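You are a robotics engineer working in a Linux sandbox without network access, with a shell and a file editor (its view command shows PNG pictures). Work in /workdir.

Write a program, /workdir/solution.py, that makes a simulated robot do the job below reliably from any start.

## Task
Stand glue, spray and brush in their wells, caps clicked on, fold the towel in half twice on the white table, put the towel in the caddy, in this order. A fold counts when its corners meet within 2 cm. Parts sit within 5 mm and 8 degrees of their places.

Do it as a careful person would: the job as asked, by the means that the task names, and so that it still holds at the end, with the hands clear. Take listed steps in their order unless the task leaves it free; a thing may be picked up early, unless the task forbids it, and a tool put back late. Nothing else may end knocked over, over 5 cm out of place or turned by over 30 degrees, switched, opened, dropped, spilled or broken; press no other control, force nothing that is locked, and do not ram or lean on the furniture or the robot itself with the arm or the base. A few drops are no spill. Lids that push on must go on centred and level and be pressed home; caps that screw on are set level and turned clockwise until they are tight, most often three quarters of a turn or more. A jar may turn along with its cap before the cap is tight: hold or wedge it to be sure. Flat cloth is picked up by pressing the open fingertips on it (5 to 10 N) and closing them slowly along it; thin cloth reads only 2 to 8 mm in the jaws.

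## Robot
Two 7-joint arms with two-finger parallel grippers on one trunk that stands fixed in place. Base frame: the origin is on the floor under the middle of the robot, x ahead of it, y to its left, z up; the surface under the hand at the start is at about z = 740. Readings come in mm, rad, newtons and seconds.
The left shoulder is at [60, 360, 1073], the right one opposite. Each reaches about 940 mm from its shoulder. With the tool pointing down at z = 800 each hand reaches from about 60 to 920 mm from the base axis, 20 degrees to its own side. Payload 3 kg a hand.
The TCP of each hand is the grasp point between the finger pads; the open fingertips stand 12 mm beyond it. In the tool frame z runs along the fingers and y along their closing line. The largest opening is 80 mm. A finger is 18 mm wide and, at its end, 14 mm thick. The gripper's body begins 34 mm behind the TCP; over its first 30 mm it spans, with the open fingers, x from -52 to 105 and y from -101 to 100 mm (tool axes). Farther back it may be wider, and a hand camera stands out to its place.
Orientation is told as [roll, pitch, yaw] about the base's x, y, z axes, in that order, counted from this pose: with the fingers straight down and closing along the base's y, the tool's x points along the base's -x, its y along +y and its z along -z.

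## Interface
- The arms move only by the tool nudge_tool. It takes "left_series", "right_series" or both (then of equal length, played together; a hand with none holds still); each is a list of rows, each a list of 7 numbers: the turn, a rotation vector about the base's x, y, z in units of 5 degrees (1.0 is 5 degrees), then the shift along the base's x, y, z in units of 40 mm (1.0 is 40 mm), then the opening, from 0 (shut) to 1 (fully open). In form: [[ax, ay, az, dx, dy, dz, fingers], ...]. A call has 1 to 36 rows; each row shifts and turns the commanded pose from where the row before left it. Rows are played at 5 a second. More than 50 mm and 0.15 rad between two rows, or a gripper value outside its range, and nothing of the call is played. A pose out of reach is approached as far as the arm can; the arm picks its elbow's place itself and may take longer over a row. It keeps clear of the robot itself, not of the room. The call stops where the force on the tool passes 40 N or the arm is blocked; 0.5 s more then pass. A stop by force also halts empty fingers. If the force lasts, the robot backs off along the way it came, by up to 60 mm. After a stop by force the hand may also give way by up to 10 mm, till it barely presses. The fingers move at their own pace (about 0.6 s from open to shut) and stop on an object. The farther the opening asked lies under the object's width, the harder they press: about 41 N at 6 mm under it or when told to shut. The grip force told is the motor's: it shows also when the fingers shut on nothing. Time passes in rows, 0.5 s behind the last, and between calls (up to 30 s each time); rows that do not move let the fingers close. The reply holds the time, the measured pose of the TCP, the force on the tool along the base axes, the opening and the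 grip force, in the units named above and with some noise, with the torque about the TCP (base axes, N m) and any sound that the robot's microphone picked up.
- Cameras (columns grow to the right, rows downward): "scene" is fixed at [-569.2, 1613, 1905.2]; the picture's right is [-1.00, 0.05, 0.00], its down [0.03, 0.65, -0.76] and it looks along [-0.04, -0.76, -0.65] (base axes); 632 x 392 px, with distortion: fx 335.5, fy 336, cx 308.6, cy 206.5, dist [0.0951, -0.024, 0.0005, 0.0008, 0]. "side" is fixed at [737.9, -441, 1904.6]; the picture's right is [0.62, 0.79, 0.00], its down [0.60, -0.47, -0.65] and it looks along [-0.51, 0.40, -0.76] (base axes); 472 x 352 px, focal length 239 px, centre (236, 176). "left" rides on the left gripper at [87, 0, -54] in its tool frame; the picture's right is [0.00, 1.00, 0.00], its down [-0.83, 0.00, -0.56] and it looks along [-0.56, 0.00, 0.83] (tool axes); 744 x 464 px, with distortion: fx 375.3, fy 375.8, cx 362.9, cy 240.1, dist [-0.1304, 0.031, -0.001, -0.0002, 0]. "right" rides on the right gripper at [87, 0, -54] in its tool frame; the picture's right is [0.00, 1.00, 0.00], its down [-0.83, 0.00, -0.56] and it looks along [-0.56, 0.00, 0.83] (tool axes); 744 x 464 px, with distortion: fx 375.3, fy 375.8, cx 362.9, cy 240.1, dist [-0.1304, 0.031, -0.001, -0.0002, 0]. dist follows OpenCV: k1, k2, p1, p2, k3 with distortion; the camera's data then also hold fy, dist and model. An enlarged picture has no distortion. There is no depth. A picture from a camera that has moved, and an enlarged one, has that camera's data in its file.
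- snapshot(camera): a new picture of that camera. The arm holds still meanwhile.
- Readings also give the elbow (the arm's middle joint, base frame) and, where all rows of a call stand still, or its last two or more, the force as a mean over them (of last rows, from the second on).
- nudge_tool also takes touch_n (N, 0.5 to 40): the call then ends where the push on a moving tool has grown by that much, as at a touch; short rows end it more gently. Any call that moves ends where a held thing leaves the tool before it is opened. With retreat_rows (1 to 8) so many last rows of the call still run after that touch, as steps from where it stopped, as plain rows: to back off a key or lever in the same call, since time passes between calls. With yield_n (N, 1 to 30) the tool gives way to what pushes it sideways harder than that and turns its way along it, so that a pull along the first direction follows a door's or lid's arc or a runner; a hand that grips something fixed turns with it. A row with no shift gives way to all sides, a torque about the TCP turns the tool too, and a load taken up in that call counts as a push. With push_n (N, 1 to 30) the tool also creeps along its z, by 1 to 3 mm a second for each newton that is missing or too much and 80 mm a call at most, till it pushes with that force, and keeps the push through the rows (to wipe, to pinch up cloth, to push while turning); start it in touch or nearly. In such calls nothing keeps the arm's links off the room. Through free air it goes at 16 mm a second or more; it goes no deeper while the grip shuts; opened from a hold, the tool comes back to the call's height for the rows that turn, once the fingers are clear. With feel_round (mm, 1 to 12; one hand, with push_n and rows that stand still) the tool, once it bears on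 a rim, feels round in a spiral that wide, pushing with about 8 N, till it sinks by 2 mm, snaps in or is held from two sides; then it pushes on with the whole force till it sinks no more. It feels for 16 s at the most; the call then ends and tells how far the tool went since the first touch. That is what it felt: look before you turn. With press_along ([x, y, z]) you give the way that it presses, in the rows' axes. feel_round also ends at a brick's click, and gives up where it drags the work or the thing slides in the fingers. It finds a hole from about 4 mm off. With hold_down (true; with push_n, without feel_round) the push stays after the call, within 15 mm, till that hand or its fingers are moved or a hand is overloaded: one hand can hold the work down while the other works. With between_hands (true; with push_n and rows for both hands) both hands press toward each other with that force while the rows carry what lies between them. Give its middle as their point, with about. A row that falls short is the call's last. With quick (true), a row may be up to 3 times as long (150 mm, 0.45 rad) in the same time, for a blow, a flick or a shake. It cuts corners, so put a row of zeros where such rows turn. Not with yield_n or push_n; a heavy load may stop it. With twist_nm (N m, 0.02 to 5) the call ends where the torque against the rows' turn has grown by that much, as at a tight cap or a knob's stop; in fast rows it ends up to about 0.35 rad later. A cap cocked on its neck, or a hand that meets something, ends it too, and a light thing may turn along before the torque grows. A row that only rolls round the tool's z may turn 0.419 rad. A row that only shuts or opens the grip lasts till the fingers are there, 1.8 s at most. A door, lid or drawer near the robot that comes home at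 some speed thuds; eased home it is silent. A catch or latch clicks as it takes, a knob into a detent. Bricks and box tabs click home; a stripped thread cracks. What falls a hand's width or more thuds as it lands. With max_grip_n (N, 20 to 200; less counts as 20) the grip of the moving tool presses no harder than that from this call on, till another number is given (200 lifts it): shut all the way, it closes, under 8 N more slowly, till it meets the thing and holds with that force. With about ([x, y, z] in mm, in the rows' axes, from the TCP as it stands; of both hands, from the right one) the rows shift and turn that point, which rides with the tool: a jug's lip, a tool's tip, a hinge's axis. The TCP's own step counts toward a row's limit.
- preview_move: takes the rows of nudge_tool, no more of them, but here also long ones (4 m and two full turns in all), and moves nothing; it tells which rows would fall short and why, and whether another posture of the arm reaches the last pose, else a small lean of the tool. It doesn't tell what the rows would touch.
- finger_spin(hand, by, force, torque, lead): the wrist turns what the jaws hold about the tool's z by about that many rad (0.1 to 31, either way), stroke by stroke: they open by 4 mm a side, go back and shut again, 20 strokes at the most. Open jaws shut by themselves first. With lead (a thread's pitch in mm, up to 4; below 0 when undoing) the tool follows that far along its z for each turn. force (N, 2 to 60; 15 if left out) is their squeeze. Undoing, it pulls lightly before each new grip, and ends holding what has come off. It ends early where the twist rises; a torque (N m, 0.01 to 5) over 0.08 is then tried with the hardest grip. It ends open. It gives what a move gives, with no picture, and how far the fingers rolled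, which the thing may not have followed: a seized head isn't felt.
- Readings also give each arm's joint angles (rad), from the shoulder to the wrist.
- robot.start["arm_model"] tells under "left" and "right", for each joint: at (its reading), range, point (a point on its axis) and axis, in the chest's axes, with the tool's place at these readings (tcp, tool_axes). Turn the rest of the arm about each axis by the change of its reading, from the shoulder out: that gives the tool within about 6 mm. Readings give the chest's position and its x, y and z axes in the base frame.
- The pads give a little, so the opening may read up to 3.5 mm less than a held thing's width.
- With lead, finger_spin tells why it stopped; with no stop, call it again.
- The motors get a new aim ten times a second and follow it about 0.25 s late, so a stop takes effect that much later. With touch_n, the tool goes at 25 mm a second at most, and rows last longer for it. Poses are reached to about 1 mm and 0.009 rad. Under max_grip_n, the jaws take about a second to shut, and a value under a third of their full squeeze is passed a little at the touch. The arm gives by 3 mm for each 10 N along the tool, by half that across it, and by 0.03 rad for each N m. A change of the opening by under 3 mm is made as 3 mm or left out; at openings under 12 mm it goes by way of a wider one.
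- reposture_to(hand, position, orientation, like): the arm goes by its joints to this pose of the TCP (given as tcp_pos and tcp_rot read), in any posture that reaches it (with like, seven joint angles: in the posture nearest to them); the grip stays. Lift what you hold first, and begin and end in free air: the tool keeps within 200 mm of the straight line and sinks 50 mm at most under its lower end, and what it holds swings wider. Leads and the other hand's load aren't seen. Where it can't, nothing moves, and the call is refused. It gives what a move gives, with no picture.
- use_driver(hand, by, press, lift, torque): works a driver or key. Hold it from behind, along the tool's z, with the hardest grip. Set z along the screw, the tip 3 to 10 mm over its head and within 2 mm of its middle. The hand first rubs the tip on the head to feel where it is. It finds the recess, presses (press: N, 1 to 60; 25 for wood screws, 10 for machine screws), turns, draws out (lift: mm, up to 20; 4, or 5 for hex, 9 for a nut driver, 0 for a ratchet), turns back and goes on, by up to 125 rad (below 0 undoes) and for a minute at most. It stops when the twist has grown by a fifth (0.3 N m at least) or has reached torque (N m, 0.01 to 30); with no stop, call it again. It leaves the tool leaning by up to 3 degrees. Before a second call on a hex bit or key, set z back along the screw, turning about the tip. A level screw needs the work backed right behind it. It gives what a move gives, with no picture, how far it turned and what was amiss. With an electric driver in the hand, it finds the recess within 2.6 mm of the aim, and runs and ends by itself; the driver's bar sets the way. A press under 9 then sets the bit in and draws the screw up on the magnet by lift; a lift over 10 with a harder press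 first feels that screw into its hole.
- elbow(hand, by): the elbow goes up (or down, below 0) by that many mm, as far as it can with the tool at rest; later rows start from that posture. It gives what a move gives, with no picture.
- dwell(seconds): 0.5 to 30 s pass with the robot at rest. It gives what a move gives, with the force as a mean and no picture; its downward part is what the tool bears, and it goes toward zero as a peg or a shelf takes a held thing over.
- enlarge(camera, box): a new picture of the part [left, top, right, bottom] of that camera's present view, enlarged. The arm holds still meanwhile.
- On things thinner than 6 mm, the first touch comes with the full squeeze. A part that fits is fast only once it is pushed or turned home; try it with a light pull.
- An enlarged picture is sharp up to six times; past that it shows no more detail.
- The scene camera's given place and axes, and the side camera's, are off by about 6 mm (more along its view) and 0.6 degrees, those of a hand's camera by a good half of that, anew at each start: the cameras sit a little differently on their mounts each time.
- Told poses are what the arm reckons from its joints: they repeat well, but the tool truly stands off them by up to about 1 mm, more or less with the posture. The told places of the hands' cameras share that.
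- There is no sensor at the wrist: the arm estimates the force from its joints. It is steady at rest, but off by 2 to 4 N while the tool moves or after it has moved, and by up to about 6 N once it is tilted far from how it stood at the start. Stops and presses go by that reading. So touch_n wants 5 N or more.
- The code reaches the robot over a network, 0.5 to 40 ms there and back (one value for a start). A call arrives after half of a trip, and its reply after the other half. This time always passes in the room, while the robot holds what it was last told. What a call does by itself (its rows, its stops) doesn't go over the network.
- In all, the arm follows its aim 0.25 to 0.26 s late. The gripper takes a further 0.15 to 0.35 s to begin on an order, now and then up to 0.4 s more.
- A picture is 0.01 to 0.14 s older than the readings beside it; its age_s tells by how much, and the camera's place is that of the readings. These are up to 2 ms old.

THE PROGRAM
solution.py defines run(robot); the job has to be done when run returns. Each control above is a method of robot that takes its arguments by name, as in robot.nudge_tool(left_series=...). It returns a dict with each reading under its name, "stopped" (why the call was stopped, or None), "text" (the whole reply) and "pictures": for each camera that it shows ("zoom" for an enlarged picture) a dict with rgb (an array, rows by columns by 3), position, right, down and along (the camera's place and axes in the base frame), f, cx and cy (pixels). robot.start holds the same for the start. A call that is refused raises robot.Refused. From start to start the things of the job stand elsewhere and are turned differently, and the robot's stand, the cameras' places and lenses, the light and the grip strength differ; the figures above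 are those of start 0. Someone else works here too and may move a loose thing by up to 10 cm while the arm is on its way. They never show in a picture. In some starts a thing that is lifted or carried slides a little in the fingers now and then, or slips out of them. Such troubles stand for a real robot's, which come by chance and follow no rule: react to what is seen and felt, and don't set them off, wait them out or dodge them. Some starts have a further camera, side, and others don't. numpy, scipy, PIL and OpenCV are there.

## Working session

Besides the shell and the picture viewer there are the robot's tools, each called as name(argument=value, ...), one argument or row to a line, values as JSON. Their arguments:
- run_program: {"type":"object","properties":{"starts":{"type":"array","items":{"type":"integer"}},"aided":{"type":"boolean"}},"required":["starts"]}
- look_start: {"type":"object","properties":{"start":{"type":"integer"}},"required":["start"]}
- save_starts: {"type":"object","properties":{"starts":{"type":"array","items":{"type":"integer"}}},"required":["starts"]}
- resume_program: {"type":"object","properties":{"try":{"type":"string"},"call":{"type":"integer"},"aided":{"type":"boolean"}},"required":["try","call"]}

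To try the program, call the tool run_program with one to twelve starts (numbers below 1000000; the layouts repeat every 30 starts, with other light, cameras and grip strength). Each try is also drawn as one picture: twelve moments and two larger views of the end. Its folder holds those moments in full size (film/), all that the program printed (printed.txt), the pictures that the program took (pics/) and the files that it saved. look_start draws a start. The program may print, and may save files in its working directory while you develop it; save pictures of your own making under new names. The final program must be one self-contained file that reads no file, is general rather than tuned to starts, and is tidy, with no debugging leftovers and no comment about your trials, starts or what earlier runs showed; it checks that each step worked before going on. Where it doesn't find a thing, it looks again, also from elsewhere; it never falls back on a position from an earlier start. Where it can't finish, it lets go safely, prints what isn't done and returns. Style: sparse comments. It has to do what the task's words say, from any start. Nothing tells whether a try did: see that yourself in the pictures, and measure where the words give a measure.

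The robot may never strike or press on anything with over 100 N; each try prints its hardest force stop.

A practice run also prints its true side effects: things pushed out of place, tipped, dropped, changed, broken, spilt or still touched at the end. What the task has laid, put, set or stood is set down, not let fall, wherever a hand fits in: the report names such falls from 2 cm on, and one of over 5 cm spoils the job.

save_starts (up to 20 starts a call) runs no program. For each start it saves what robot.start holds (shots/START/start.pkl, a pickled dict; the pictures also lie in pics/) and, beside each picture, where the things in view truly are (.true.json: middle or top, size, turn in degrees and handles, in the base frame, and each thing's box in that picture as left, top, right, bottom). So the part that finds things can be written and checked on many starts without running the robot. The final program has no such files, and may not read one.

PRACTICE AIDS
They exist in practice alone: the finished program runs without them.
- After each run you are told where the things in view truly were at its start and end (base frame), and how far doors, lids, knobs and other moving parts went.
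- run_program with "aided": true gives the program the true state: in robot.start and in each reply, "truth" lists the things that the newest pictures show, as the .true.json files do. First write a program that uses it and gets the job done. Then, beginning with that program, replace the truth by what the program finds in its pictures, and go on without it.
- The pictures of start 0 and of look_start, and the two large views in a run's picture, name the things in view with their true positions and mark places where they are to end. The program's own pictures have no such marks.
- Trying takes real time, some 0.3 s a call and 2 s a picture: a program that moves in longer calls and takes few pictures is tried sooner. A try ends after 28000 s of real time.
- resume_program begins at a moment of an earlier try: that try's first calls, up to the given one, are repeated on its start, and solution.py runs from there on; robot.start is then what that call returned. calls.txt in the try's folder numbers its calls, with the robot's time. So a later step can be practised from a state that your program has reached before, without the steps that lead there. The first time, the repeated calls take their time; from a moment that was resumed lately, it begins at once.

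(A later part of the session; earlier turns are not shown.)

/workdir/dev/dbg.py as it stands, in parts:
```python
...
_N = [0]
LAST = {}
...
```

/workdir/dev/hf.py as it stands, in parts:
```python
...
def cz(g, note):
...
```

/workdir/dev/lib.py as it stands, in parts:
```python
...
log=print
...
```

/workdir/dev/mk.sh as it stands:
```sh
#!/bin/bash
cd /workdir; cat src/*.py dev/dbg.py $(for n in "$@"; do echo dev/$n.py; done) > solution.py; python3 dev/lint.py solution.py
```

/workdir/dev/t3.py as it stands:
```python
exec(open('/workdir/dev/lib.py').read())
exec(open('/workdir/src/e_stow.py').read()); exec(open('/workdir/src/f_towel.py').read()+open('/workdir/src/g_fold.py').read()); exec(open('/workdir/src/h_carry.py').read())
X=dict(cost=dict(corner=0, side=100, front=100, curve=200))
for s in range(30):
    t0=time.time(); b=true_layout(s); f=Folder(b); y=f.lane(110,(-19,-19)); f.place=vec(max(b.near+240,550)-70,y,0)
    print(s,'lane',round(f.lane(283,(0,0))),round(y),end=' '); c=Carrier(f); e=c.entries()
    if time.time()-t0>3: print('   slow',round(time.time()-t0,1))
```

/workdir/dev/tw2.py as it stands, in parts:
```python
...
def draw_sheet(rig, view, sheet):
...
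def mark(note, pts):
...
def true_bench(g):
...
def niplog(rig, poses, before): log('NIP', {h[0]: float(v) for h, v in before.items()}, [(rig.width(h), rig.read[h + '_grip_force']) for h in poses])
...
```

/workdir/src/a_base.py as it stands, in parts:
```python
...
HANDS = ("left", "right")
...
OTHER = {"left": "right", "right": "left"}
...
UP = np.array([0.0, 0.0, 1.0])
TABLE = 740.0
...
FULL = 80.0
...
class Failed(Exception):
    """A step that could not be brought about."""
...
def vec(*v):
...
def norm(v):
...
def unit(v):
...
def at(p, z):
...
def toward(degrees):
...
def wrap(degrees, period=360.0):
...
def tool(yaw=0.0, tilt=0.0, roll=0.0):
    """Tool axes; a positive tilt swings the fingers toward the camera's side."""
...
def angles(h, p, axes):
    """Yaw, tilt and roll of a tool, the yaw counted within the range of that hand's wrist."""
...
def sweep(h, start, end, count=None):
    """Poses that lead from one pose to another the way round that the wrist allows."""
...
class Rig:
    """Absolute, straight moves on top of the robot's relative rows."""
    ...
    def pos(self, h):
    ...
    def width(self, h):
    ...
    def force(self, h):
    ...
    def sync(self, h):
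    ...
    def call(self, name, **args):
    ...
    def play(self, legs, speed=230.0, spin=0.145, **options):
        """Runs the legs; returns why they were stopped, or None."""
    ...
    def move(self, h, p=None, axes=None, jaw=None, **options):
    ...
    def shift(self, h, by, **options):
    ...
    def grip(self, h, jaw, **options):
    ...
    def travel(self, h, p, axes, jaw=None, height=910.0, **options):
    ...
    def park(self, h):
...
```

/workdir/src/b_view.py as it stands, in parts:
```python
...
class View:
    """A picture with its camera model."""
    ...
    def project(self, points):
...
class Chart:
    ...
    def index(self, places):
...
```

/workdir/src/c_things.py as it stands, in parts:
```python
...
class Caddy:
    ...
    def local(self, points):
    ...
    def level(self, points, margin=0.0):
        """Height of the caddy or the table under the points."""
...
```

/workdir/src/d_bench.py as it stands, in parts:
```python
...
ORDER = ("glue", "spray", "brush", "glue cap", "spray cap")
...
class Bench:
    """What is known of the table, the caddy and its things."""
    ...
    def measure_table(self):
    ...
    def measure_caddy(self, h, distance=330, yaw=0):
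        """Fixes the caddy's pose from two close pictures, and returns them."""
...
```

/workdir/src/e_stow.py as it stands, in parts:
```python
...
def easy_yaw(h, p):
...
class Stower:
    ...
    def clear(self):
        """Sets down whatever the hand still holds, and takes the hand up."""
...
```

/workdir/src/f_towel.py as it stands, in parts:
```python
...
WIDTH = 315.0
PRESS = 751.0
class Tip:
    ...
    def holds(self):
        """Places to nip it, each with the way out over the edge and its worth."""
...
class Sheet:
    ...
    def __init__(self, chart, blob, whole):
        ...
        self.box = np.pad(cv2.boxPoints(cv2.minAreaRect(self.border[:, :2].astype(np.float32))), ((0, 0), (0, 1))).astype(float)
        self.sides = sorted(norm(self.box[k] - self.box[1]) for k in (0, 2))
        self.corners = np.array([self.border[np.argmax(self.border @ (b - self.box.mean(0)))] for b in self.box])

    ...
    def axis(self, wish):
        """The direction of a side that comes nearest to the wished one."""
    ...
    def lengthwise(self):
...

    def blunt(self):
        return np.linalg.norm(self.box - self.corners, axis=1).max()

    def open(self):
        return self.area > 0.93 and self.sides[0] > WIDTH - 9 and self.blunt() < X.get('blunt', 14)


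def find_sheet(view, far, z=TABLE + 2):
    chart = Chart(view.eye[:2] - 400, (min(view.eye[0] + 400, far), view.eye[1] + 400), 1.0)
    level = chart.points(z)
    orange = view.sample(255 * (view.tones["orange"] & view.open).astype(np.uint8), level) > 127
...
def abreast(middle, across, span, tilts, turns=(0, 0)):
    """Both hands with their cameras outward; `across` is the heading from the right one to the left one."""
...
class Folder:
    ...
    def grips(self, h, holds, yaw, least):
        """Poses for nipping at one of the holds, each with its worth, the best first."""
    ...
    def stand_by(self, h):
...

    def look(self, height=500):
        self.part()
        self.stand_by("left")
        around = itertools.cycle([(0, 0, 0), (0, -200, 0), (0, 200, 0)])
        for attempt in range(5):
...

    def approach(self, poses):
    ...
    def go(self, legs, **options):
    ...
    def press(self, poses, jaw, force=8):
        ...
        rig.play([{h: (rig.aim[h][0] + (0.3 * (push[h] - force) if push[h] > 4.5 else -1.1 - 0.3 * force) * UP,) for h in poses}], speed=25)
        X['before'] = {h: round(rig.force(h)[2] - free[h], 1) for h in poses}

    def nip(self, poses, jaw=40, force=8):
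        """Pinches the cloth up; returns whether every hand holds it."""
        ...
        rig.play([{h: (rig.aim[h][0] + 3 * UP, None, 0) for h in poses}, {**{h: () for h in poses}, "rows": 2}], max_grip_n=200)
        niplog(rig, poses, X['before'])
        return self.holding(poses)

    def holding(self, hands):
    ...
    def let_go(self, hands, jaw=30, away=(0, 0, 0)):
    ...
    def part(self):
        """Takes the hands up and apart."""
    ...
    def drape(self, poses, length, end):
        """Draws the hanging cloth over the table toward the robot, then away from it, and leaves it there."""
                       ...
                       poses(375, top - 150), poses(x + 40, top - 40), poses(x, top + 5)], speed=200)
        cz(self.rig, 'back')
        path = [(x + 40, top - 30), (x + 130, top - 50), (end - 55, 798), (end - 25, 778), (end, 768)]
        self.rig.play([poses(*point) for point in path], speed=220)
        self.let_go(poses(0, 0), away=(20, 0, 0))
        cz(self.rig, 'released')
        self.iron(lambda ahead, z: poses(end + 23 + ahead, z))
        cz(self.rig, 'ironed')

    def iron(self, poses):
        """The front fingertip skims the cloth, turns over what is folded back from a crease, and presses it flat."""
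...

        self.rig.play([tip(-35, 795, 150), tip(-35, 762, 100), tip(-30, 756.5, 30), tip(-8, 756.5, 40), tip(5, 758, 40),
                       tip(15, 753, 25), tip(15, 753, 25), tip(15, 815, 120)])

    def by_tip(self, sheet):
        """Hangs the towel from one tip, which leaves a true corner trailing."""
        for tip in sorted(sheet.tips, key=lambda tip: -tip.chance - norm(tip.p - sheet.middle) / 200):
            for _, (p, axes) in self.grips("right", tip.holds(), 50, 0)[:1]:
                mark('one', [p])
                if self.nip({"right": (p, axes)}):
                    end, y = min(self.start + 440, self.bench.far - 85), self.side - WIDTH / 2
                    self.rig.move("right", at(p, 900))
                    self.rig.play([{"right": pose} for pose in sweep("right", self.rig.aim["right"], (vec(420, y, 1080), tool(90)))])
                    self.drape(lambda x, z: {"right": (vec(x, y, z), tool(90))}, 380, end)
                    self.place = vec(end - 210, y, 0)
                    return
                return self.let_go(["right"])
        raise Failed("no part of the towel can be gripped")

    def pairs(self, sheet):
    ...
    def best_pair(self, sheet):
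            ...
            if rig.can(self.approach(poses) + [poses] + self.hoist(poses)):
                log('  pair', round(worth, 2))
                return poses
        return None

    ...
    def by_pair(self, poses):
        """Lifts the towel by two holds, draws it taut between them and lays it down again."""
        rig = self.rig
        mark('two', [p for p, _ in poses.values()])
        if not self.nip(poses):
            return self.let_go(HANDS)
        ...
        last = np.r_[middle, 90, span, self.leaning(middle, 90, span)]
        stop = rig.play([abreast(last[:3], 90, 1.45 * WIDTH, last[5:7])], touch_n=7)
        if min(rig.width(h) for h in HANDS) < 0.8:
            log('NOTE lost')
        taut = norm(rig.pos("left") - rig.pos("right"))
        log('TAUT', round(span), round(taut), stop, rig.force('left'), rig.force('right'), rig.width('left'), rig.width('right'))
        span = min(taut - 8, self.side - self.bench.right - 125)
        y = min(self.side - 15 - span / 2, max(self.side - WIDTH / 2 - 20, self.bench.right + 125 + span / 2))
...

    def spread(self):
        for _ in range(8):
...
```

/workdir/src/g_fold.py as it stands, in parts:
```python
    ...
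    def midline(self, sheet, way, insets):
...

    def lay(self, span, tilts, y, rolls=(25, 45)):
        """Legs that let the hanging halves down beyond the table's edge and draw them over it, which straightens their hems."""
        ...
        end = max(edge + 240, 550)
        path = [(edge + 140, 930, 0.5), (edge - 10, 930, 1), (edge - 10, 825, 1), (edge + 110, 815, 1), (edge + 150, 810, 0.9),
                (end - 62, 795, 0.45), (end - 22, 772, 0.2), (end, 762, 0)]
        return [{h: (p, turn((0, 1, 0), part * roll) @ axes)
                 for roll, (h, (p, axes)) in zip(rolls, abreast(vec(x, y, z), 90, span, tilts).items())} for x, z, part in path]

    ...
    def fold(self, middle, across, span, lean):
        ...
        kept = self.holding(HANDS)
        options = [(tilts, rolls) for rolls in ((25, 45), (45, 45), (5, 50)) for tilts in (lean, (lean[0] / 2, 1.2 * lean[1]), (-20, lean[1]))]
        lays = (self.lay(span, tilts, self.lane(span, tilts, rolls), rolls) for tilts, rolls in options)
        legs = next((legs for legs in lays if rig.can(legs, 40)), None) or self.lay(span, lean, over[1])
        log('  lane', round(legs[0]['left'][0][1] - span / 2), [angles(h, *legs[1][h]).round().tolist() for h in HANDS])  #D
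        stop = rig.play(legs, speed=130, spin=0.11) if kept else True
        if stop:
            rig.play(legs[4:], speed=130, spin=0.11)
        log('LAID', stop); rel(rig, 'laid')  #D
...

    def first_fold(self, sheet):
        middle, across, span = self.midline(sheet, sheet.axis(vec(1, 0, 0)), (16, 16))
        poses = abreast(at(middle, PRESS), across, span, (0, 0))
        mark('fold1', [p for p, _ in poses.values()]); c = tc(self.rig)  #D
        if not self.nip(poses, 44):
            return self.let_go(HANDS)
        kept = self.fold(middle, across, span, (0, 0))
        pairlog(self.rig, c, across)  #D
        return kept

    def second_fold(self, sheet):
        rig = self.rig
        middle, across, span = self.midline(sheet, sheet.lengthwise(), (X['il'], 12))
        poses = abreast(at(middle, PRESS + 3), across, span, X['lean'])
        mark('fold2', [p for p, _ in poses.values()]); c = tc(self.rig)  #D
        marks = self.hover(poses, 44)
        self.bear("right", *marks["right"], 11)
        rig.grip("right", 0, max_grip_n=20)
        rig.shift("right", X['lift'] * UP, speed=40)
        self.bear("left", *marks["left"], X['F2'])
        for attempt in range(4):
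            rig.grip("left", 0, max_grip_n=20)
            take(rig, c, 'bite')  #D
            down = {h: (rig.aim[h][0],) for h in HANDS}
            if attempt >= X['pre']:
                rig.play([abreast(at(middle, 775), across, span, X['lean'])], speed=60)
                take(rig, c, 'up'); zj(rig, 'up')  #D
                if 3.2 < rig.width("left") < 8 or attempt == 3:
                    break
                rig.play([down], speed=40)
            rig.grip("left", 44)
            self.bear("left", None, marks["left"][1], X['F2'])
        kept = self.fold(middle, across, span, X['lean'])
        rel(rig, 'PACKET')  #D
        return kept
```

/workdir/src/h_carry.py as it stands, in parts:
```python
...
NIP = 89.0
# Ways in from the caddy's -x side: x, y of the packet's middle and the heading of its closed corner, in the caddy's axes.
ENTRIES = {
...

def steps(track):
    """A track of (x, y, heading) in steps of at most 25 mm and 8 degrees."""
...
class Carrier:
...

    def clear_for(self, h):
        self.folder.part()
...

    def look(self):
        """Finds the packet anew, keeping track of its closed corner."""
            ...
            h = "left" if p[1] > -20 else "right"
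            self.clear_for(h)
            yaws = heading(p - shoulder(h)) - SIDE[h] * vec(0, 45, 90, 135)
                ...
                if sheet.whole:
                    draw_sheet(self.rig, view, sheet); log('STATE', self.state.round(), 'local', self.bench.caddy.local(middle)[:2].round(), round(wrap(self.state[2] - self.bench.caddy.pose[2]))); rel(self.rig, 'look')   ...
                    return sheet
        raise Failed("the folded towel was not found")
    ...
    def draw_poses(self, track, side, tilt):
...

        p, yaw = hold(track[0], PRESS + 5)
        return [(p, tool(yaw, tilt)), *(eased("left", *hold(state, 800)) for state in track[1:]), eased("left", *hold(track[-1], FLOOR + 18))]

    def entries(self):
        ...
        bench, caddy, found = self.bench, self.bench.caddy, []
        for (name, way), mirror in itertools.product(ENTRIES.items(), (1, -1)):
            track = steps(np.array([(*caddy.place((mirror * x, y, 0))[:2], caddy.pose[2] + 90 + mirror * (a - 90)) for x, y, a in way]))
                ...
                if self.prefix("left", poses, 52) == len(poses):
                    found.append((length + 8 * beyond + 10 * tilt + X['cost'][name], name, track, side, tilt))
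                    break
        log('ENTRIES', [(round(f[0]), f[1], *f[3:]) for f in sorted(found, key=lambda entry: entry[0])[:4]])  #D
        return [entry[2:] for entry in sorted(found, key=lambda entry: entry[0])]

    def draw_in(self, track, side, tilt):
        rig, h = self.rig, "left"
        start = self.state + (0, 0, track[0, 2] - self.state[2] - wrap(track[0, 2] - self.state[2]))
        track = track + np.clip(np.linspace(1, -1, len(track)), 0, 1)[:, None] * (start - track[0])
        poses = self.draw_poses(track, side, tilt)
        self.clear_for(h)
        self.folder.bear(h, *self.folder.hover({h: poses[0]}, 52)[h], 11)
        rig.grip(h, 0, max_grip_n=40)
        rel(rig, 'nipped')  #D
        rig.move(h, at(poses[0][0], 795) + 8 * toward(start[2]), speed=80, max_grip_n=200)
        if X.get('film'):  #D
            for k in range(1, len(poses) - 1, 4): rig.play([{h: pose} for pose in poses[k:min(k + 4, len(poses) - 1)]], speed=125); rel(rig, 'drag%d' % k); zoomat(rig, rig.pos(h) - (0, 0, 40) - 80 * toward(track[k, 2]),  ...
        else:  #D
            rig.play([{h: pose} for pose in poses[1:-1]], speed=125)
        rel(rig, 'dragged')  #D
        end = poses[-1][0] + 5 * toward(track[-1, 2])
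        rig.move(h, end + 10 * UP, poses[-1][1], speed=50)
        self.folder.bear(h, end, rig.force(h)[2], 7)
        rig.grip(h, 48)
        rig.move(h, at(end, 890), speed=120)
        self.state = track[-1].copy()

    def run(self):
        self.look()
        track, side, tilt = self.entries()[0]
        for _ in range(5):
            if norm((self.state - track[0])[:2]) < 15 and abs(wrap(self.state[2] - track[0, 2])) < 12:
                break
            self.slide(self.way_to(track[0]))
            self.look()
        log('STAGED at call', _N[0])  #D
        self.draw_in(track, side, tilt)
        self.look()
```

```bash
cd /workdir; cp -r src dev/old/src_106; python3 - <<'EOF'
import re
p='src/f_towel.py'; s=open(p).read()
def rep(a,b,cnt=1):
    global s
    assert a in s, a
    s=s.replace(a,b) if cnt==0 else s.replace(a,b,cnt)
rep('''    def blunt(self):
        return np.linalg.norm(self.box - self.corners, axis=1).max()

    def open(self):
        return self.area > 0.93 and self.sides[0] > WIDTH - 9 and self.blunt() < X.get('blunt', 14)
''','''    def blunt(self):
        """How far each corner falls short of the rectangle round the towel."""
        return np.linalg.norm(self.box - self.corners, axis=1)

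    def shaped(self, folds, slack=1.0):
        """Whether it has the size of a towel with so many even folds."""
        sides = WIDTH / vec(1 + (folds > 0), 1 + (folds > 1))
        return (abs(self.sides - sides - 1.5).max() < 9 * slack and self.area * 2 ** folds > 1 - 0.07 * slack
                and self.blunt().max() < 45 * slack)
''')
rep("self.sides = sorted(norm(self.box[k] - self.box[1]) for k in (0, 2))","self.sides = np.sort([norm(self.box[k] - self.box[1]) for k in (0, 2)])")
rep("                draw_sheet(self.rig, view, sheet)\n","                draw_sheet(self.rig, view, sheet)  #D\n")
rep("        X['before'] = {h: round(rig.force(h)[2] - free[h], 1) for h in poses}\n","        X['before'] = {h: round(rig.force(h)[2] - free[h], 1) for h in poses}  #D\n")
rep("        niplog(rig, poses, X['before'])\n","        niplog(rig, poses, X['before'])  #D\n")
rep("        cz(self.rig, 'back')\n","")
rep("        cz(self.rig, 'released')\n","")
rep("        cz(self.rig, 'ironed')\n","")
rep("def iron(self, poses):","def iron(self, poses, back=35):")
rep("tip(-35, 795, 150), tip(-35, 762, 100), tip(-30, 756.5, 30)","tip(-back, 795, 150), tip(-back, 762, 100), tip(5 - back, 756.5, 30)")
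rep('''    def by_tip(self, sheet):
        """Hangs the towel from one tip, which leaves a true corner trailing."""
        for tip in sorted(sheet.tips, key=lambda tip: -tip.chance - norm(tip.p - sheet.middle) / 200):
            for _, (p, axes) in self.grips("right", tip.holds(), 50, 0)[:1]:
                mark('one', [p])
                if self.nip({"right": (p, axes)}):
                    end, y = min(self.start + 440, self.bench.far - 85), self.side - WIDTH / 2
                    self.rig.move("right", at(p, 900))
                    self.rig.play([{"right": pose} for pose in sweep("right", self.rig.aim["right"], (vec(420, y, 1080), tool(90)))])
                    self.drape(lambda x, z: {"right": (vec(x, y, z), tool(90))}, 380, end)
                    self.place = vec(end - 210, y, 0)
                    return
                return self.let_go(["right"])
        raise Failed("no part of the towel can be gripped")
''','''    def smooth(self, corner, out, blunt):
        """Strokes out a corner that is turned up."""
        for h in HANDS[::-1]:
            for _, (p, axes) in self.grips(h, [(corner - 22 * out, out, 1)], easy_yaw(h, corner), 0)[:1]:
                mark('smooth', [p])  #D
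                self.make_way(h)
                self.go(self.approach({h: (p - 40 * out, axes)}))
                return self.iron(lambda ahead, z: {h: (at(corner + (ahead - 12) * out, z), axes)}, 1.45 * blunt + 3)

    def by_one(self, pose, **nip):
        """Hangs the towel from one place, which leaves a true corner trailing."""
        rig, end, y = self.rig, min(self.start + 440, self.bench.far - 85), self.side - WIDTH / 2
        mark('one', [pose[0]])  #D
        if not self.nip({"right": pose}, **nip):
            self.let_go(["right"])
            return False
        rig.move("right", at(pose[0], 900))
        rig.play([{"right": pose} for pose in sweep("right", rig.aim["right"], (vec(420, y, 1080), tool(90)))])
        self.drape(lambda x, z: {"right": (vec(x, y, z), tool(90))}, 380, end)
        self.place, self.laid = vec(end - 210, y, 0), True
        return True

    def by_tip(self, sheet):
        for tip in sorted(sheet.tips, key=lambda tip: -tip.chance - norm(tip.p - sheet.middle) / 200):
            for _, pose in self.grips("right", tip.holds(), 50, 0)[:1]:
                return self.by_one(pose)
        raise Failed("no part of the towel can be gripped")

    def unfold(self, sheet):
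        """Hangs a folded towel from the open corner of its top layer alone."""
        corner = min(sheet.corners, key=lambda p: p @ vec(2, -1, 0))
        p = at(corner + 42 * unit(sheet.middle - corner), PRESS + 2)
        return any(self.by_one((p, tool(90)), jaw=jaw, force=force) for jaw, force in ((30, 6), (40, 8)))
''')
rep('''    def look(self, height=500):
        self.part()
        self.stand_by("left")
''','''    def make_way(self, h):
        self.part()
        self.stand_by(OTHER[h])

    def look(self, height=500):
        self.make_way("right")
''')
rep("                log('  pair', round(worth, 2))\n","                log('  pair', round(worth, 2))  #D\n")
rep("        mark('two', [p for p, _ in poses.values()])\n","        mark('two', [p for p, _ in poses.values()])  #D\n")
rep('''        if min(rig.width(h) for h in HANDS) < 0.8:
            log('NOTE lost')
''','''        if not self.holding(HANDS): log('NOTE lost')  #D
''')
rep("rig.width('left'), rig.width('right'))\n","rig.width('left'), rig.width('right'))  #D\n")
rep("        stop = rig.play([abreast(last[:3], 90, 1.45 * WIDTH, last[5:7])], touch_n=7)\n","        rig.play([abreast(last[:3], 90, 1.45 * WIDTH, last[5:7])], touch_n=7)\n")
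rep("round(taut), stop, rig","round(taut), rig")
s=s[:s.index("    def spread(self):")]+'''    def spread(self, sheet):
        """Works on the towel until it lies flat and open."""
        stroked = False
        for attempt in range(14):
            flat, blunt = sheet.shaped(0), sheet.blunt()
            if flat and (blunt.max() < 14 or attempt > 9):
                return sheet
            if flat and not stroked:
                for corner, short in zip(sheet.box[blunt >= 14], blunt[blunt >= 14]):
                    self.smooth(corner, unit(corner - sheet.middle), short)
            elif poses := self.best_pair(sheet):
                self.by_pair(poses)
            else:
                self.by_tip(sheet)
            stroked, sheet = flat and not stroked, self.look()
        raise Failed("the towel could not be spread out")
'''
open(p,'w').write(s)

p='src/g_fold.py'; s=open(p).read()
rep("def lay(self, span, tilts, y, rolls=(25, 45)):","def lay(self, span, tilts, y, rolls=(25, 45), beyond=35):")
rep('''        path = [(edge + 140, 930, 0.5), (edge - 10, 930, 1), (edge - 10, 825, 1), (edge + 110, 815, 1), (edge + 150, 810, 0.9),
                (end - 62, 795, 0.45), (end - 22, 772, 0.2), (end, 762, 0)]
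''','''        path = [(edge + 140, 930, 0.5), (edge - beyond, 930, 1), *[(edge - beyond, 930, 1)] * 3, (edge - beyond, 825, 1),
                (edge + 110, 815, 1), (edge + 150, 810, 0.9), (end - 62, 795, 0.45), (end - 22, 772, 0.2), (end, 762, 0)]
''')
rep('''        options = [(tilts, rolls) for rolls in ((25, 45), (45, 45), (5, 50)) for tilts in (lean, (lean[0] / 2, 1.2 * lean[1]), (-20, lean[1]))]
        lays = (self.lay(span, tilts, self.lane(span, tilts, rolls), rolls) for tilts, rolls in options)
''','''        options = itertools.product((35, 22, 10), ((25, 45), (45, 45), (10, 55)), (lean, (lean[0] / 2, 1.2 * lean[1]), (-20, lean[1])))
        lays = (self.lay(span, tilts, self.lane(span, tilts, *way), *way) for *way, tilts in (o[1::-1] + o[2:] for o in options))
''')
rep("(self.lay(span, tilts, self.lane(span, tilts, *way), *way) for *way, tilts in (o[1::-1] + o[2:] for o in options))","(self.lay(span, tilts, self.lane(span, tilts, rolls, beyond), rolls, beyond) for beyond, rolls, tilts in options)")
rep("[angles(h, *legs[1][h]).round().tolist() for h in HANDS])  #D","[angles(h, *legs[1][h]).round().tolist() for h in HANDS], 'beyond', round(self.bench.near - legs[1]['left'][0][0]))  #D")
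rep("rig.play(legs[4:], speed","rig.play(legs[-4:], speed")
s=s[:s.index("    def first_fold(self, sheet):")]+'''    def first_fold(self, sheet):
        middle, across, span = self.midline(sheet, sheet.axis(vec(1, 0, 0)), (16, 16))
        poses = abreast(at(middle, PRESS), across, span, (0, 0))
        mark('fold1', [p for p, _ in poses.values()]); c = tc(self.rig)  #D
        if not self.nip(poses, 44):
            self.let_go(HANDS)
            return False
        kept = self.fold(middle, across, span, (0, 0))
        pairlog(self.rig, c, across)  #D
        return kept

    def second_fold(self, sheet):
        """The right hand takes the folded side; the left one bites the open side until its opening tells of both layers."""
        rig, lean = self.rig, (-19, -19)
        middle, across, span = self.midline(sheet, sheet.lengthwise(), (38, 12))
        poses = abreast(at(middle, PRESS + 3), across, span, lean)
        mark('fold2', [p for p, _ in poses.values()]); c = tc(self.rig)  #D
        marks = self.hover(poses, 44)
        self.bear("right", *marks["right"], 11)
        rig.grip("right", 0, max_grip_n=20)
        rig.shift("right", 18 * UP, speed=40)
        self.bear("left", *marks["left"], 12)
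        for attempt in range(4):
            rig.grip("left", 0, max_grip_n=20)
            down = {h: (rig.aim[h][0],) for h in HANDS}
            rig.play([abreast(at(middle, 775), across, span, lean)], speed=60)
            take(rig, c, 'up')  #D
            if 3.2 < rig.width("left") < 8 or attempt == 3:
                break
            rig.play([down], speed=40)
            rig.grip("left", 44)
            self.bear("left", None, marks["left"][1], 12)
        kept = self.fold(middle, across, span, lean)
        rel(rig, 'PACKET')  #D
        return kept

    def run(self):
        sheet = self.look()
        for _ in range(4):
            sheet = self.spread(sheet)
            log('FLAT at call', _N[0], self.rig.read['time'])  #D
            for folds, fold in enumerate((self.first_fold, self.second_fold), 1):
                kept = fold(sheet)
                sheet = self.look(420)
                log('FOLDED', folds, 'at call', _N[0], kept, sheet.shaped(folds), sheet.sides.round(), round(sheet.area, 3), sheet.blunt().round())  #D
                if not (kept and sheet.shaped(folds)):
                    break
            else:
                return
            if sheet.shaped(folds, 4) and self.unfold(sheet):
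                sheet = self.look()
        raise Failed("the towel could not be folded evenly")
'''
open(p,'w').write(s)

p='src/h_carry.py'; s=open(p).read()
a=s.index("# Ways in"); b=s.index("def steps")
s=s[:a]+'''# Ways in from the caddy's -x side, each with a cost: x, y of the packet's middle and the heading of its closed corner.
HOME = (0, -12, 45)
ENTRIES = [
    (0, [(-208, -218, 45), HOME]),
    (100, [(-250, -55, 0), (-105, -55, 5), (-45, -45, 28), HOME]),
    (100, [(-45, -250, 90), (-45, -115, 85), (-33, -55, 62), HOME]),
    (200, [(-215, 45, -60), (-165, -15, -38), (-95, -45, -5), (-40, -38, 25), HOME]),
]


'''+s[b:]
a=s.index("    def clear_for"); b=s.index("    def look")
s=s[:a]+s[b:]
rep("self.clear_for(h)","self.folder.make_way(h)",0)
rep("for (name, way), mirror in itertools.product(ENTRIES.items(), (1, -1)):","for (cost, way), mirror in itertools.product(ENTRIES, (1, -1)):")
rep("X['cost'][name], name, track, side, tilt))","cost, track, side, tilt))")
rep("log('ENTRIES', [(round(f[0]), f[1], *f[3:]) for f in","log('ENTRIES', [(round(f[0]), caddy.local(at(f[1][0], 0))[:2].round().tolist(), *f[2:]) for f in")
rep("return [entry[2:] for entry in sorted(found, key=lambda entry: entry[0])]","return [entry[1:] for entry in sorted(found, key=lambda entry: entry[0])]")
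rep('''        p, yaw = hold(track[0], PRESS + 5)
        return [(p, tool(yaw, tilt)),''','''        p, yaw = hold(track[0], 16)
        return [(p + self.bench.caddy.level(p) * UP, tool(yaw, tilt)),''')
s=s[:s.index("    def draw_in")]+'''    def draw_in(self, track, side, tilt):
        rig, folder, h = self.rig, self.folder, "left"
        start = self.state + (0, 0, track[0, 2] - self.state[2] - wrap(track[0, 2] - self.state[2]))
        track = track + np.clip(np.linspace(1, -1, len(track)), 0, 1)[:, None] * (start - track[0])
        first, *poses, (end, axes) = self.draw_poses(track, side, tilt)
        folder.make_way(h)
        folder.bear(h, *folder.hover({h: first}, 52)[h], 11)
        rig.grip(h, 0, max_grip_n=40)
        rig.move(h, at(first[0], 795) + 8 * toward(start[2]), speed=80, max_grip_n=200)
        rel(rig, 'nipped')  #D
        if not folder.holding([h]):
            return folder.let_go([h])
        stop = rig.play([{h: pose} for pose in poses], speed=125)
        rel(rig, 'dragged')  #D
        if stop or not folder.holding([h]):
            log('NOTE drag', stop)  #D
            self.state = track[np.linalg.norm([p - rig.pos(h) for p, _ in poses], axis=1).argmin()].copy()
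            return folder.let_go([h])
        end, slope = end + 5 * toward(track[-1, 2]), abs(axes[2, 1])
        rig.move(h, end + max(10, 20 * slope) * UP, axes, speed=50)
        if slope < 0.1:
            folder.bear(h, end, rig.force(h)[2], 7)
        rig.grip(h, 48)
        rig.move(h, at(end, 890), speed=120)
        self.state = track[-1].copy()

    def run(self):
        caddy, sheet = self.bench.caddy, self.look()
        for track, side, tilt in self.entries()[:1]:
            for _ in range(10):
                off = np.linalg.norm(track[:, :2] - self.state[:2], axis=1)
                if off[-1] < 45:
                    self.slide(steps([self.state, vec(*caddy.origin[:2], self.state[2] + wrap(track[-1, 2] - self.state[2], 90))]))
                elif (caddy.level(sheet.border) > TABLE).mean() > 0.12:
                    self.draw_in(track[off.argmin():], side, tilt)
                elif off[0] < 15 and abs(wrap(self.state[2] - track[0, 2])) < 12:
                    log('STAGED at call', _N[0])  #D
                    self.draw_in(track, side, tilt)
                else:
                    self.slide(self.way_to(track[0]))
                sheet = self.look()
                if abs(caddy.local(sheet.border)[:, :2]).max() < 102:
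                    return sheet
        raise Failed("the towel could not be brought into the tray")
'''
open(p,'w').write(s)

open('src/i_run.py','w').write('''

# ---------------------------------------------------------------- the job

def withdraw(rig):
    """Sets down what the hands still hold and takes them clear."""
    for h in HANDS:
        rig.sync(h)
        if rig.jaw[h] < 1:
            rig.move(h, at(rig.aim[h][0], PRESS), touch_n=7)
            rig.grip(h, rig.width(h) + 20)
    rig.play([{h: (at(p, max(p[2], 910)),) for h, (p, _) in rig.aim.items()}], speed=100)
    for h in HANDS:
        rig.park(h)


def run(robot):
    rig = Rig(robot)
    bench = Bench(rig)
    due = ["standing glue, spray and brush in their wells, caps on", "folding the towel twice", "putting the towel in the caddy"]
    try:
        rig.travel("left", vec(430, 280, 1000), tool(-90), FULL, height=930)
        rig.look("left")
        bench.measure_table()
        Stower(bench).run()
        log('STOWED at call', _N[0], rig.read['time'])  #D
        due.pop(0)
        folder = Folder(bench)
        folder.run()
        due.pop(0)
        packet = Carrier(folder).run()
        log('IN TRAY', packet.sides.round(), round(packet.area, 3), packet.blunt().round(), rig.read['time'])  #D
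        if not packet.shaped(2, 1.5):
            raise Failed("its folds have shifted")
        due.pop(0)
    except (Failed, robot.Refused) as trouble:
        log('FAILED', trouble)  #D
        print(f"Not done: {'; '.join(due)} ({trouble}).")
    try:
        withdraw(rig)
    except (Failed, robot.Refused) as trouble:
        print(f"The hands are not clear: {trouble}.")
''')
open('dev/full.py','w').write('''
_job = run
def run(robot):
    try: _job(robot)
    except Exception:
        import traceback; log('CRASH', traceback.format_exc()[-600:].replace('\\n', ' | '))
''')
EOF
cat > dev/d2.py <<'EOF'
I = lambda v: np.round(v).astype(int).tolist()
def tc(g):
    if 'truth' not in g.robot.start: return None
    g.call('snapshot', camera='scene'); return np.array(LAST['towel']['own_corners'])
def spread(c):
    d = c[:, None] - c; return 'spread %.0f / %.0f' % (np.linalg.norm(d[..., :2], axis=2).max(), np.linalg.norm(d, axis=2).max())
def rel(g, note):
    c = tc(g)
    if c is None: return
    m = np.median(c, axis=0); log('REL', note, spread(c), [I(q - at(m, 740)) for q in c], [g.width(h) for h in HANDS])
def pairlog(g, c0, across):
    if c0 is None: return
    c = tc(g); o = np.argsort(-c0 @ toward(across)); w = toward(across - 90)
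    log('STRIP top-bottom', [I(c[min(p, key=lambda k: c0[k] @ w)] - c[max(p, key=lambda k: c0[k] @ w)]) for p in (o[:2], o[2:])])
def take(g, c0, note):
    if c0 is None: return log('TAKE', [g.width(h) for h in HANDS])
    c = tc(g); m = c0[:, 1].mean(); o = sorted(range(4), key=lambda k: (c0[k, 1] > m, -c0[k, 2]))
    log('TAKE', note, [I([c[k, 0] - c0[k, 0], (c[k, 1] - c0[k, 1]) * np.sign(m - c0[k, 1]), c[k, 2] - 740]) for k in o], [g.width(h) for h in HANDS], [round(g.force(h)[2]) for h in HANDS])
def zoomat(g, p, note, cam='scene', r=45):
    v = View(g.call('snapshot', camera=cam)['pictures'][cam]); u = v.project(p)
    z = g.call('enlarge', camera=cam, box=[int(u[0] - r), int(u[1] - .62 * r), int(u[0] + r), int(u[1] + .62 * r)])['pictures']['zoom']['rgb']; cv2.imwrite('pic_%03d_%s_zoom.png' % (_N[0], note), z[..., ::-1])
def resumed(robot):
    g = Rig(robot); g.read = g.call('dwell', seconds=0.5); g.call('snapshot', camera='scene'); robot.start['truth'] = []
    for h in HANDS: g.sync(h); g.jaw[h] = g.width(h) if g.width(h) > 12 else 0
    b = true_bench(g); t = LAST['white tableT']['top']; b.near, b.far, b.right = t[0] - 398, t[0] + 180, t[1] - 338
    b.loose = {}; b.done = set(ORDER)
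    return g, b
EOF
bash dev/mk.sh d2 full; cat dev/lib.py | head -40; python3 dev/t3.py
```

```text
UNDEFINED draw_sheet in look
UNDEFINED X in press
UNDEFINED niplog in nip
UNDEFINED X in nip
UNDEFINED mark in smooth
UNDEFINED mark in by_one
UNDEFINED mark in by_pair
UNDEFINED mark in first_fold
UNDEFINED mark in second_fold
UNDEFINED draw_sheet in look
UNDEFINED true_bench in resumed
NO ATTR held setter 915
import sys,pickle,json,glob,time
from PIL import Image
for f in ('a_base','b_view','c_things','d_bench','f_towel'): exec(open('/workdir/src/%s.py'%f).read())
log=print
np.set_printoptions(precision=2,suppress=True,linewidth=170)
NOM=(vec(86.7,0,-53.5), np.array([[0,1,0],[-0.827,0,-0.5622],[-0.5622,0,0.827]]).T)
def rawview(png):
    d=json.load(open(png[:-4]+'.json')); d['rgb']=np.array(Image.open(png).convert('RGB'))
    v=View(d); R=Rotation.from_matrix(v.axes@NOM[1].T).as_matrix(); v.tcp=(v.eye-R@NOM[0],R)
    return v
def loadview(png, jaw=80, cam=None):
    v=rawview(png)
    if cam is None: cam=Camera(v,*v.tcp); cam.errors=[np.zeros(6)]*3
    return cam.placed(v,*v.tcp,jaw)
def camera_of(run,h,n=6):
    cam=None
    for f in sorted(glob.glob(run+'/pics/*_%s.png'%h))[:n]:
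        v=rawview(f); cam=cam or Camera(v,*v.tcp)
        if len(cam.errors)<3: cam.calibrate(v)
    return cam
def draw(v,things=(),caddy=None,k=2):
    im=cv2.resize(v.rgb,None,fx=k,fy=k,interpolation=cv2.INTER_CUBIC)
    for t in things:
        if t is None: continue
        pts,_=t.contour(v)
        for p in v.project(t.place(pts)): cv2.circle(im,(int((p[0]+.5)*k),int((p[1]+.5)*k)),1,(255,255,0),-1)
    if caddy:
        for p in v.project(caddy.points(v)): cv2.circle(im,(int((p[0]+.5)*k),int((p[1]+.5)*k)),1,(0,255,0),-1)
    return im
COL={'blue':(0,0,160),'purple':(200,0,255),'green':(0,255,0),'red':(255,0,0),'yellow':(255,255,0),'orange':(255,128,0),'white':(200,200,200)}
def toneimg(v):
    im=np.zeros_like(v.rgb)
    for k,c in COL.items(): im[v.tones[k]]=c
    im[~v.open]//=3
    return im
def true_layout(s):
    src = open('/workdir/dev/layout.py').read().split("if __name__")[0]; ns = {}; exec(src, ns)
    T = ns['things'](s); b = Bench(None)
    t = [u for u in T if u['name'] == 'white table'][0]['top']; b.near, b.far, b.right = t[0] - 398, t[0] + 180, t[1] - 338
    c = [u for u in T if u['name'] == 'caddy' and 'top' in u][0]; b.caddy = Caddy((*c['top'][:2], c['yaw'])); b.done = set(ORDER)
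0 lane -172 -85 ENTRIES [(264, [208.0, -218.0], 1, 0), (508, [-208.0, -218.0], -1, 0)]
1 lane -162 -135 ENTRIES [(357, [-250.0, -55.0], -1, 0), (376, [-215.0, 45.0], -1, 0), (1212, [-208.0, -218.0], -1, 0), (2870, [208.0, -218.0], 1, 0)]
2 lane -272 -215 ENTRIES [(666, [215.0, 45.0], 1, 0), (1115, [250.0, -55.0], 1, 0), (2227, [-215.0, 45.0], -1, 0), (2271, [208.0, -218.0], 1, 12)]
3 lane -262 -235 ENTRIES [(201, [208.0, -218.0], 1, 0), (963, [-208.0, -218.0], -1, 0)]
4 lane -282 -225 ENTRIES [(496, [215.0, 45.0], 1, 0), (683, [250.0, -55.0], 1, 0), (1817, [208.0, -218.0], 1, 0), (2374, [-215.0, 45.0], -1, 0)]
5 lane -72 5 ENTRIES [(505, [-215.0, 45.0], -1, 0), (506, [-250.0, -55.0], -1, 0), (2030, [-208.0, -218.0], -1, 0), (2728, [215.0, 45.0], 1, 0)]
6 lane -192 -195 ENTRIES [(206, [-250.0, -55.0], -1, 0), (392, [-208.0, -218.0], -1, 12), (2438, [215.0, 45.0], 1, 0), (2549, [250.0, -55.0], 1, 0)]
7 lane -152 -95 ENTRIES [(572, [-250.0, -55.0], -1, 0), (580, [-215.0, 45.0], -1, 0), (1588, [-208.0, -218.0], -1, 0), (2045, [215.0, 45.0], 1, 12)]
8 lane -272 -185 ENTRIES [(174, [-208.0, -218.0], -1, 0)]
9 lane -72 -35 ENTRIES [(157, [-250.0, -55.0], -1, 0), (210, [-208.0, -218.0], -1, 0)]
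10 lane -132 -65 ENTRIES [(851, [-215.0, 45.0], -1, 0), (1290, [215.0, 45.0], 1, 0), (1533, [-250.0, -55.0], -1, 0), (1760, [250.0, -55.0], 1, 0)]
11 lane -142 -135 ENTRIES [(147, [208.0, -218.0], 1, 0), (424, [250.0, -55.0], 1, 0)]
12 lane -192 -145 ENTRIES [(852, [215.0, 45.0], 1, 0), (1316, [250.0, -55.0], 1, 0), (1792, [-215.0, 45.0], -1, 0), (2438, [-250.0, -55.0], -1, 0)]
13 lane -102 -15 ENTRIES [(55, [208.0, -218.0], 1, 0), (302, [250.0, -55.0], 1, 0)]
14 lane -142 -75 ENTRIES [(214, [-250.0, -55.0], -1, 0), (1041, [-208.0, -218.0], -1, 24)]
15 lane -212 -125 ENTRIES [(160, [-208.0, -218.0], -1, 0), (564, [208.0, -218.0], 1, 0)]
16 lane -212 -215 ENTRIES [(142, [208.0, -218.0], 1, 0), (416, [250.0, -55.0], 1, 0)]
17 lane -262 -205 ENTRIES [(756, [-215.0, 45.0], -1, 12), (1531, [215.0, 45.0], 1, 0), (2284, [250.0, -55.0], 1, 0), (3315, [208.0, -218.0], 1, 0)]
18 lane -242 -185 ENTRIES [(182, [-250.0, -55.0], -1, 0)]
19 lane -122 -65 ENTRIES [(616, [-215.0, 45.0], -1, 0), (1547, [215.0, 45.0], 1, 0), (1659, [-250.0, -55.0], -1, 0), (2250, [250.0, -55.0], 1, 0)]
20 lane -152 -85 ENTRIES [(646, [-215.0, 45.0], -1, 0), (896, [-250.0, -55.0], -1, 0), (2246, [-208.0, -218.0], -1, 0)]
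21 lane -242 -185 ENTRIES [(596, [215.0, 45.0], 1, 0), (1067, [250.0, -55.0], 1, 0), (2269, [208.0, -218.0], 1, 12), (2387, [-215.0, 45.0], -1, 0)]
22 lane -92 -45 ENTRIES [(261, [-250.0, -55.0], -1, 0), (1531, [-208.0, -218.0], -1, 0)]
23 lane -112 -55 ENTRIES [(555, [-250.0, -55.0], -1, 0), (559, [-215.0, 45.0], -1, 0), (1486, [-208.0, -218.0], -1, 0), (2346, [215.0, 45.0], 1, 24)]
24 lane -232 -235 ENTRIES [(113, [208.0, -218.0], 1, 0), (382, [250.0, -55.0], 1, 0)]
25 lane -162 -105 ENTRIES [(302, [215.0, 45.0], 1, 0), (344, [250.0, -55.0], 1, 0), (1484, [208.0, -218.0], 1, 0), (2371, [-215.0, 45.0], -1, 0)]
26 lane -162 -95 ENTRIES [(134, [250.0, -55.0], 1, 0), (305, [215.0, 45.0], 1, 0), (1087, [208.0, -218.0], 1, 0), (2797, [-208.0, -218.0], -1, 0)]
27 lane -232 -175 ENTRIES [(396, [-215.0, 45.0], -1, 0), (717, [-250.0, -55.0], -1, 0), (2258, [215.0, 45.0], 1, 0), (2814, [250.0, -55.0], 1, 0)]
28 lane -182 -115 ENTRIES [(565, [-215.0, 45.0], -1, 0), (1498, [-250.0, -55.0], -1, 0), (2020, [215.0, 45.0], 1, 0), (2579, [250.0, -55.0], 1, 0)]
29 lane -242 -195 ENTRIES [(567, [-215.0, 45.0], -1, 0), (1274, [-250.0, -55.0], -1, 0), (1864, [215.0, 45.0], 1, 0), (2542, [250.0, -55.0], 1, 0)]
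```

```bash
cd /workdir; python3 - <<'EOF'
t=open('dev/tw2.py').read()
open('dev/d2.py','a').write(t[:t.index('def resumed')])
p='src/h_carry.py'; s=open(p).read()
s=s.replace('''        caddy, sheet = self.bench.caddy, self.look()
''','''        self.folder.make_way("left")
        self.bench.measure_caddy("left")
        caddy, sheet = self.bench.caddy, self.look()
''')
open(p,'w').write(s)
EOF
head -c 300 dev/tw2.py; bash dev/mk.sh d2 full; grep -n "def part" -A6 src/f_towel.py
```

```text
SH = {'k': 0}
def draw_sheet(rig, view, sheet):
    ch = Chart(sheet.middle[:2] - 250, sheet.middle[:2] + 250, 1.0)
    im = view.sample(view.rgb, ch.points(742)).copy()
    def ix(p): i = ch.index(p); return int(i[1]), int(i[0])
    for t in sheet.tips:
        p = t.p; cv2.circle(im, ix(p), 3, (0,NO ATTR held setter 915
231:    def part(self):
232-        """Takes the hands up and apart."""
233-        rig = self.rig
234-        if max(rig.aim[h][0][2] for h in HANDS) < 880:
235-            rig.play([{h: (p + (0, -40 * (h == "right"), 0), axes) for h, (p, axes) in raised(rig.aim, 890, 15).items()}])
236-
237-    # ------------------------------------------------------------ spreading
```

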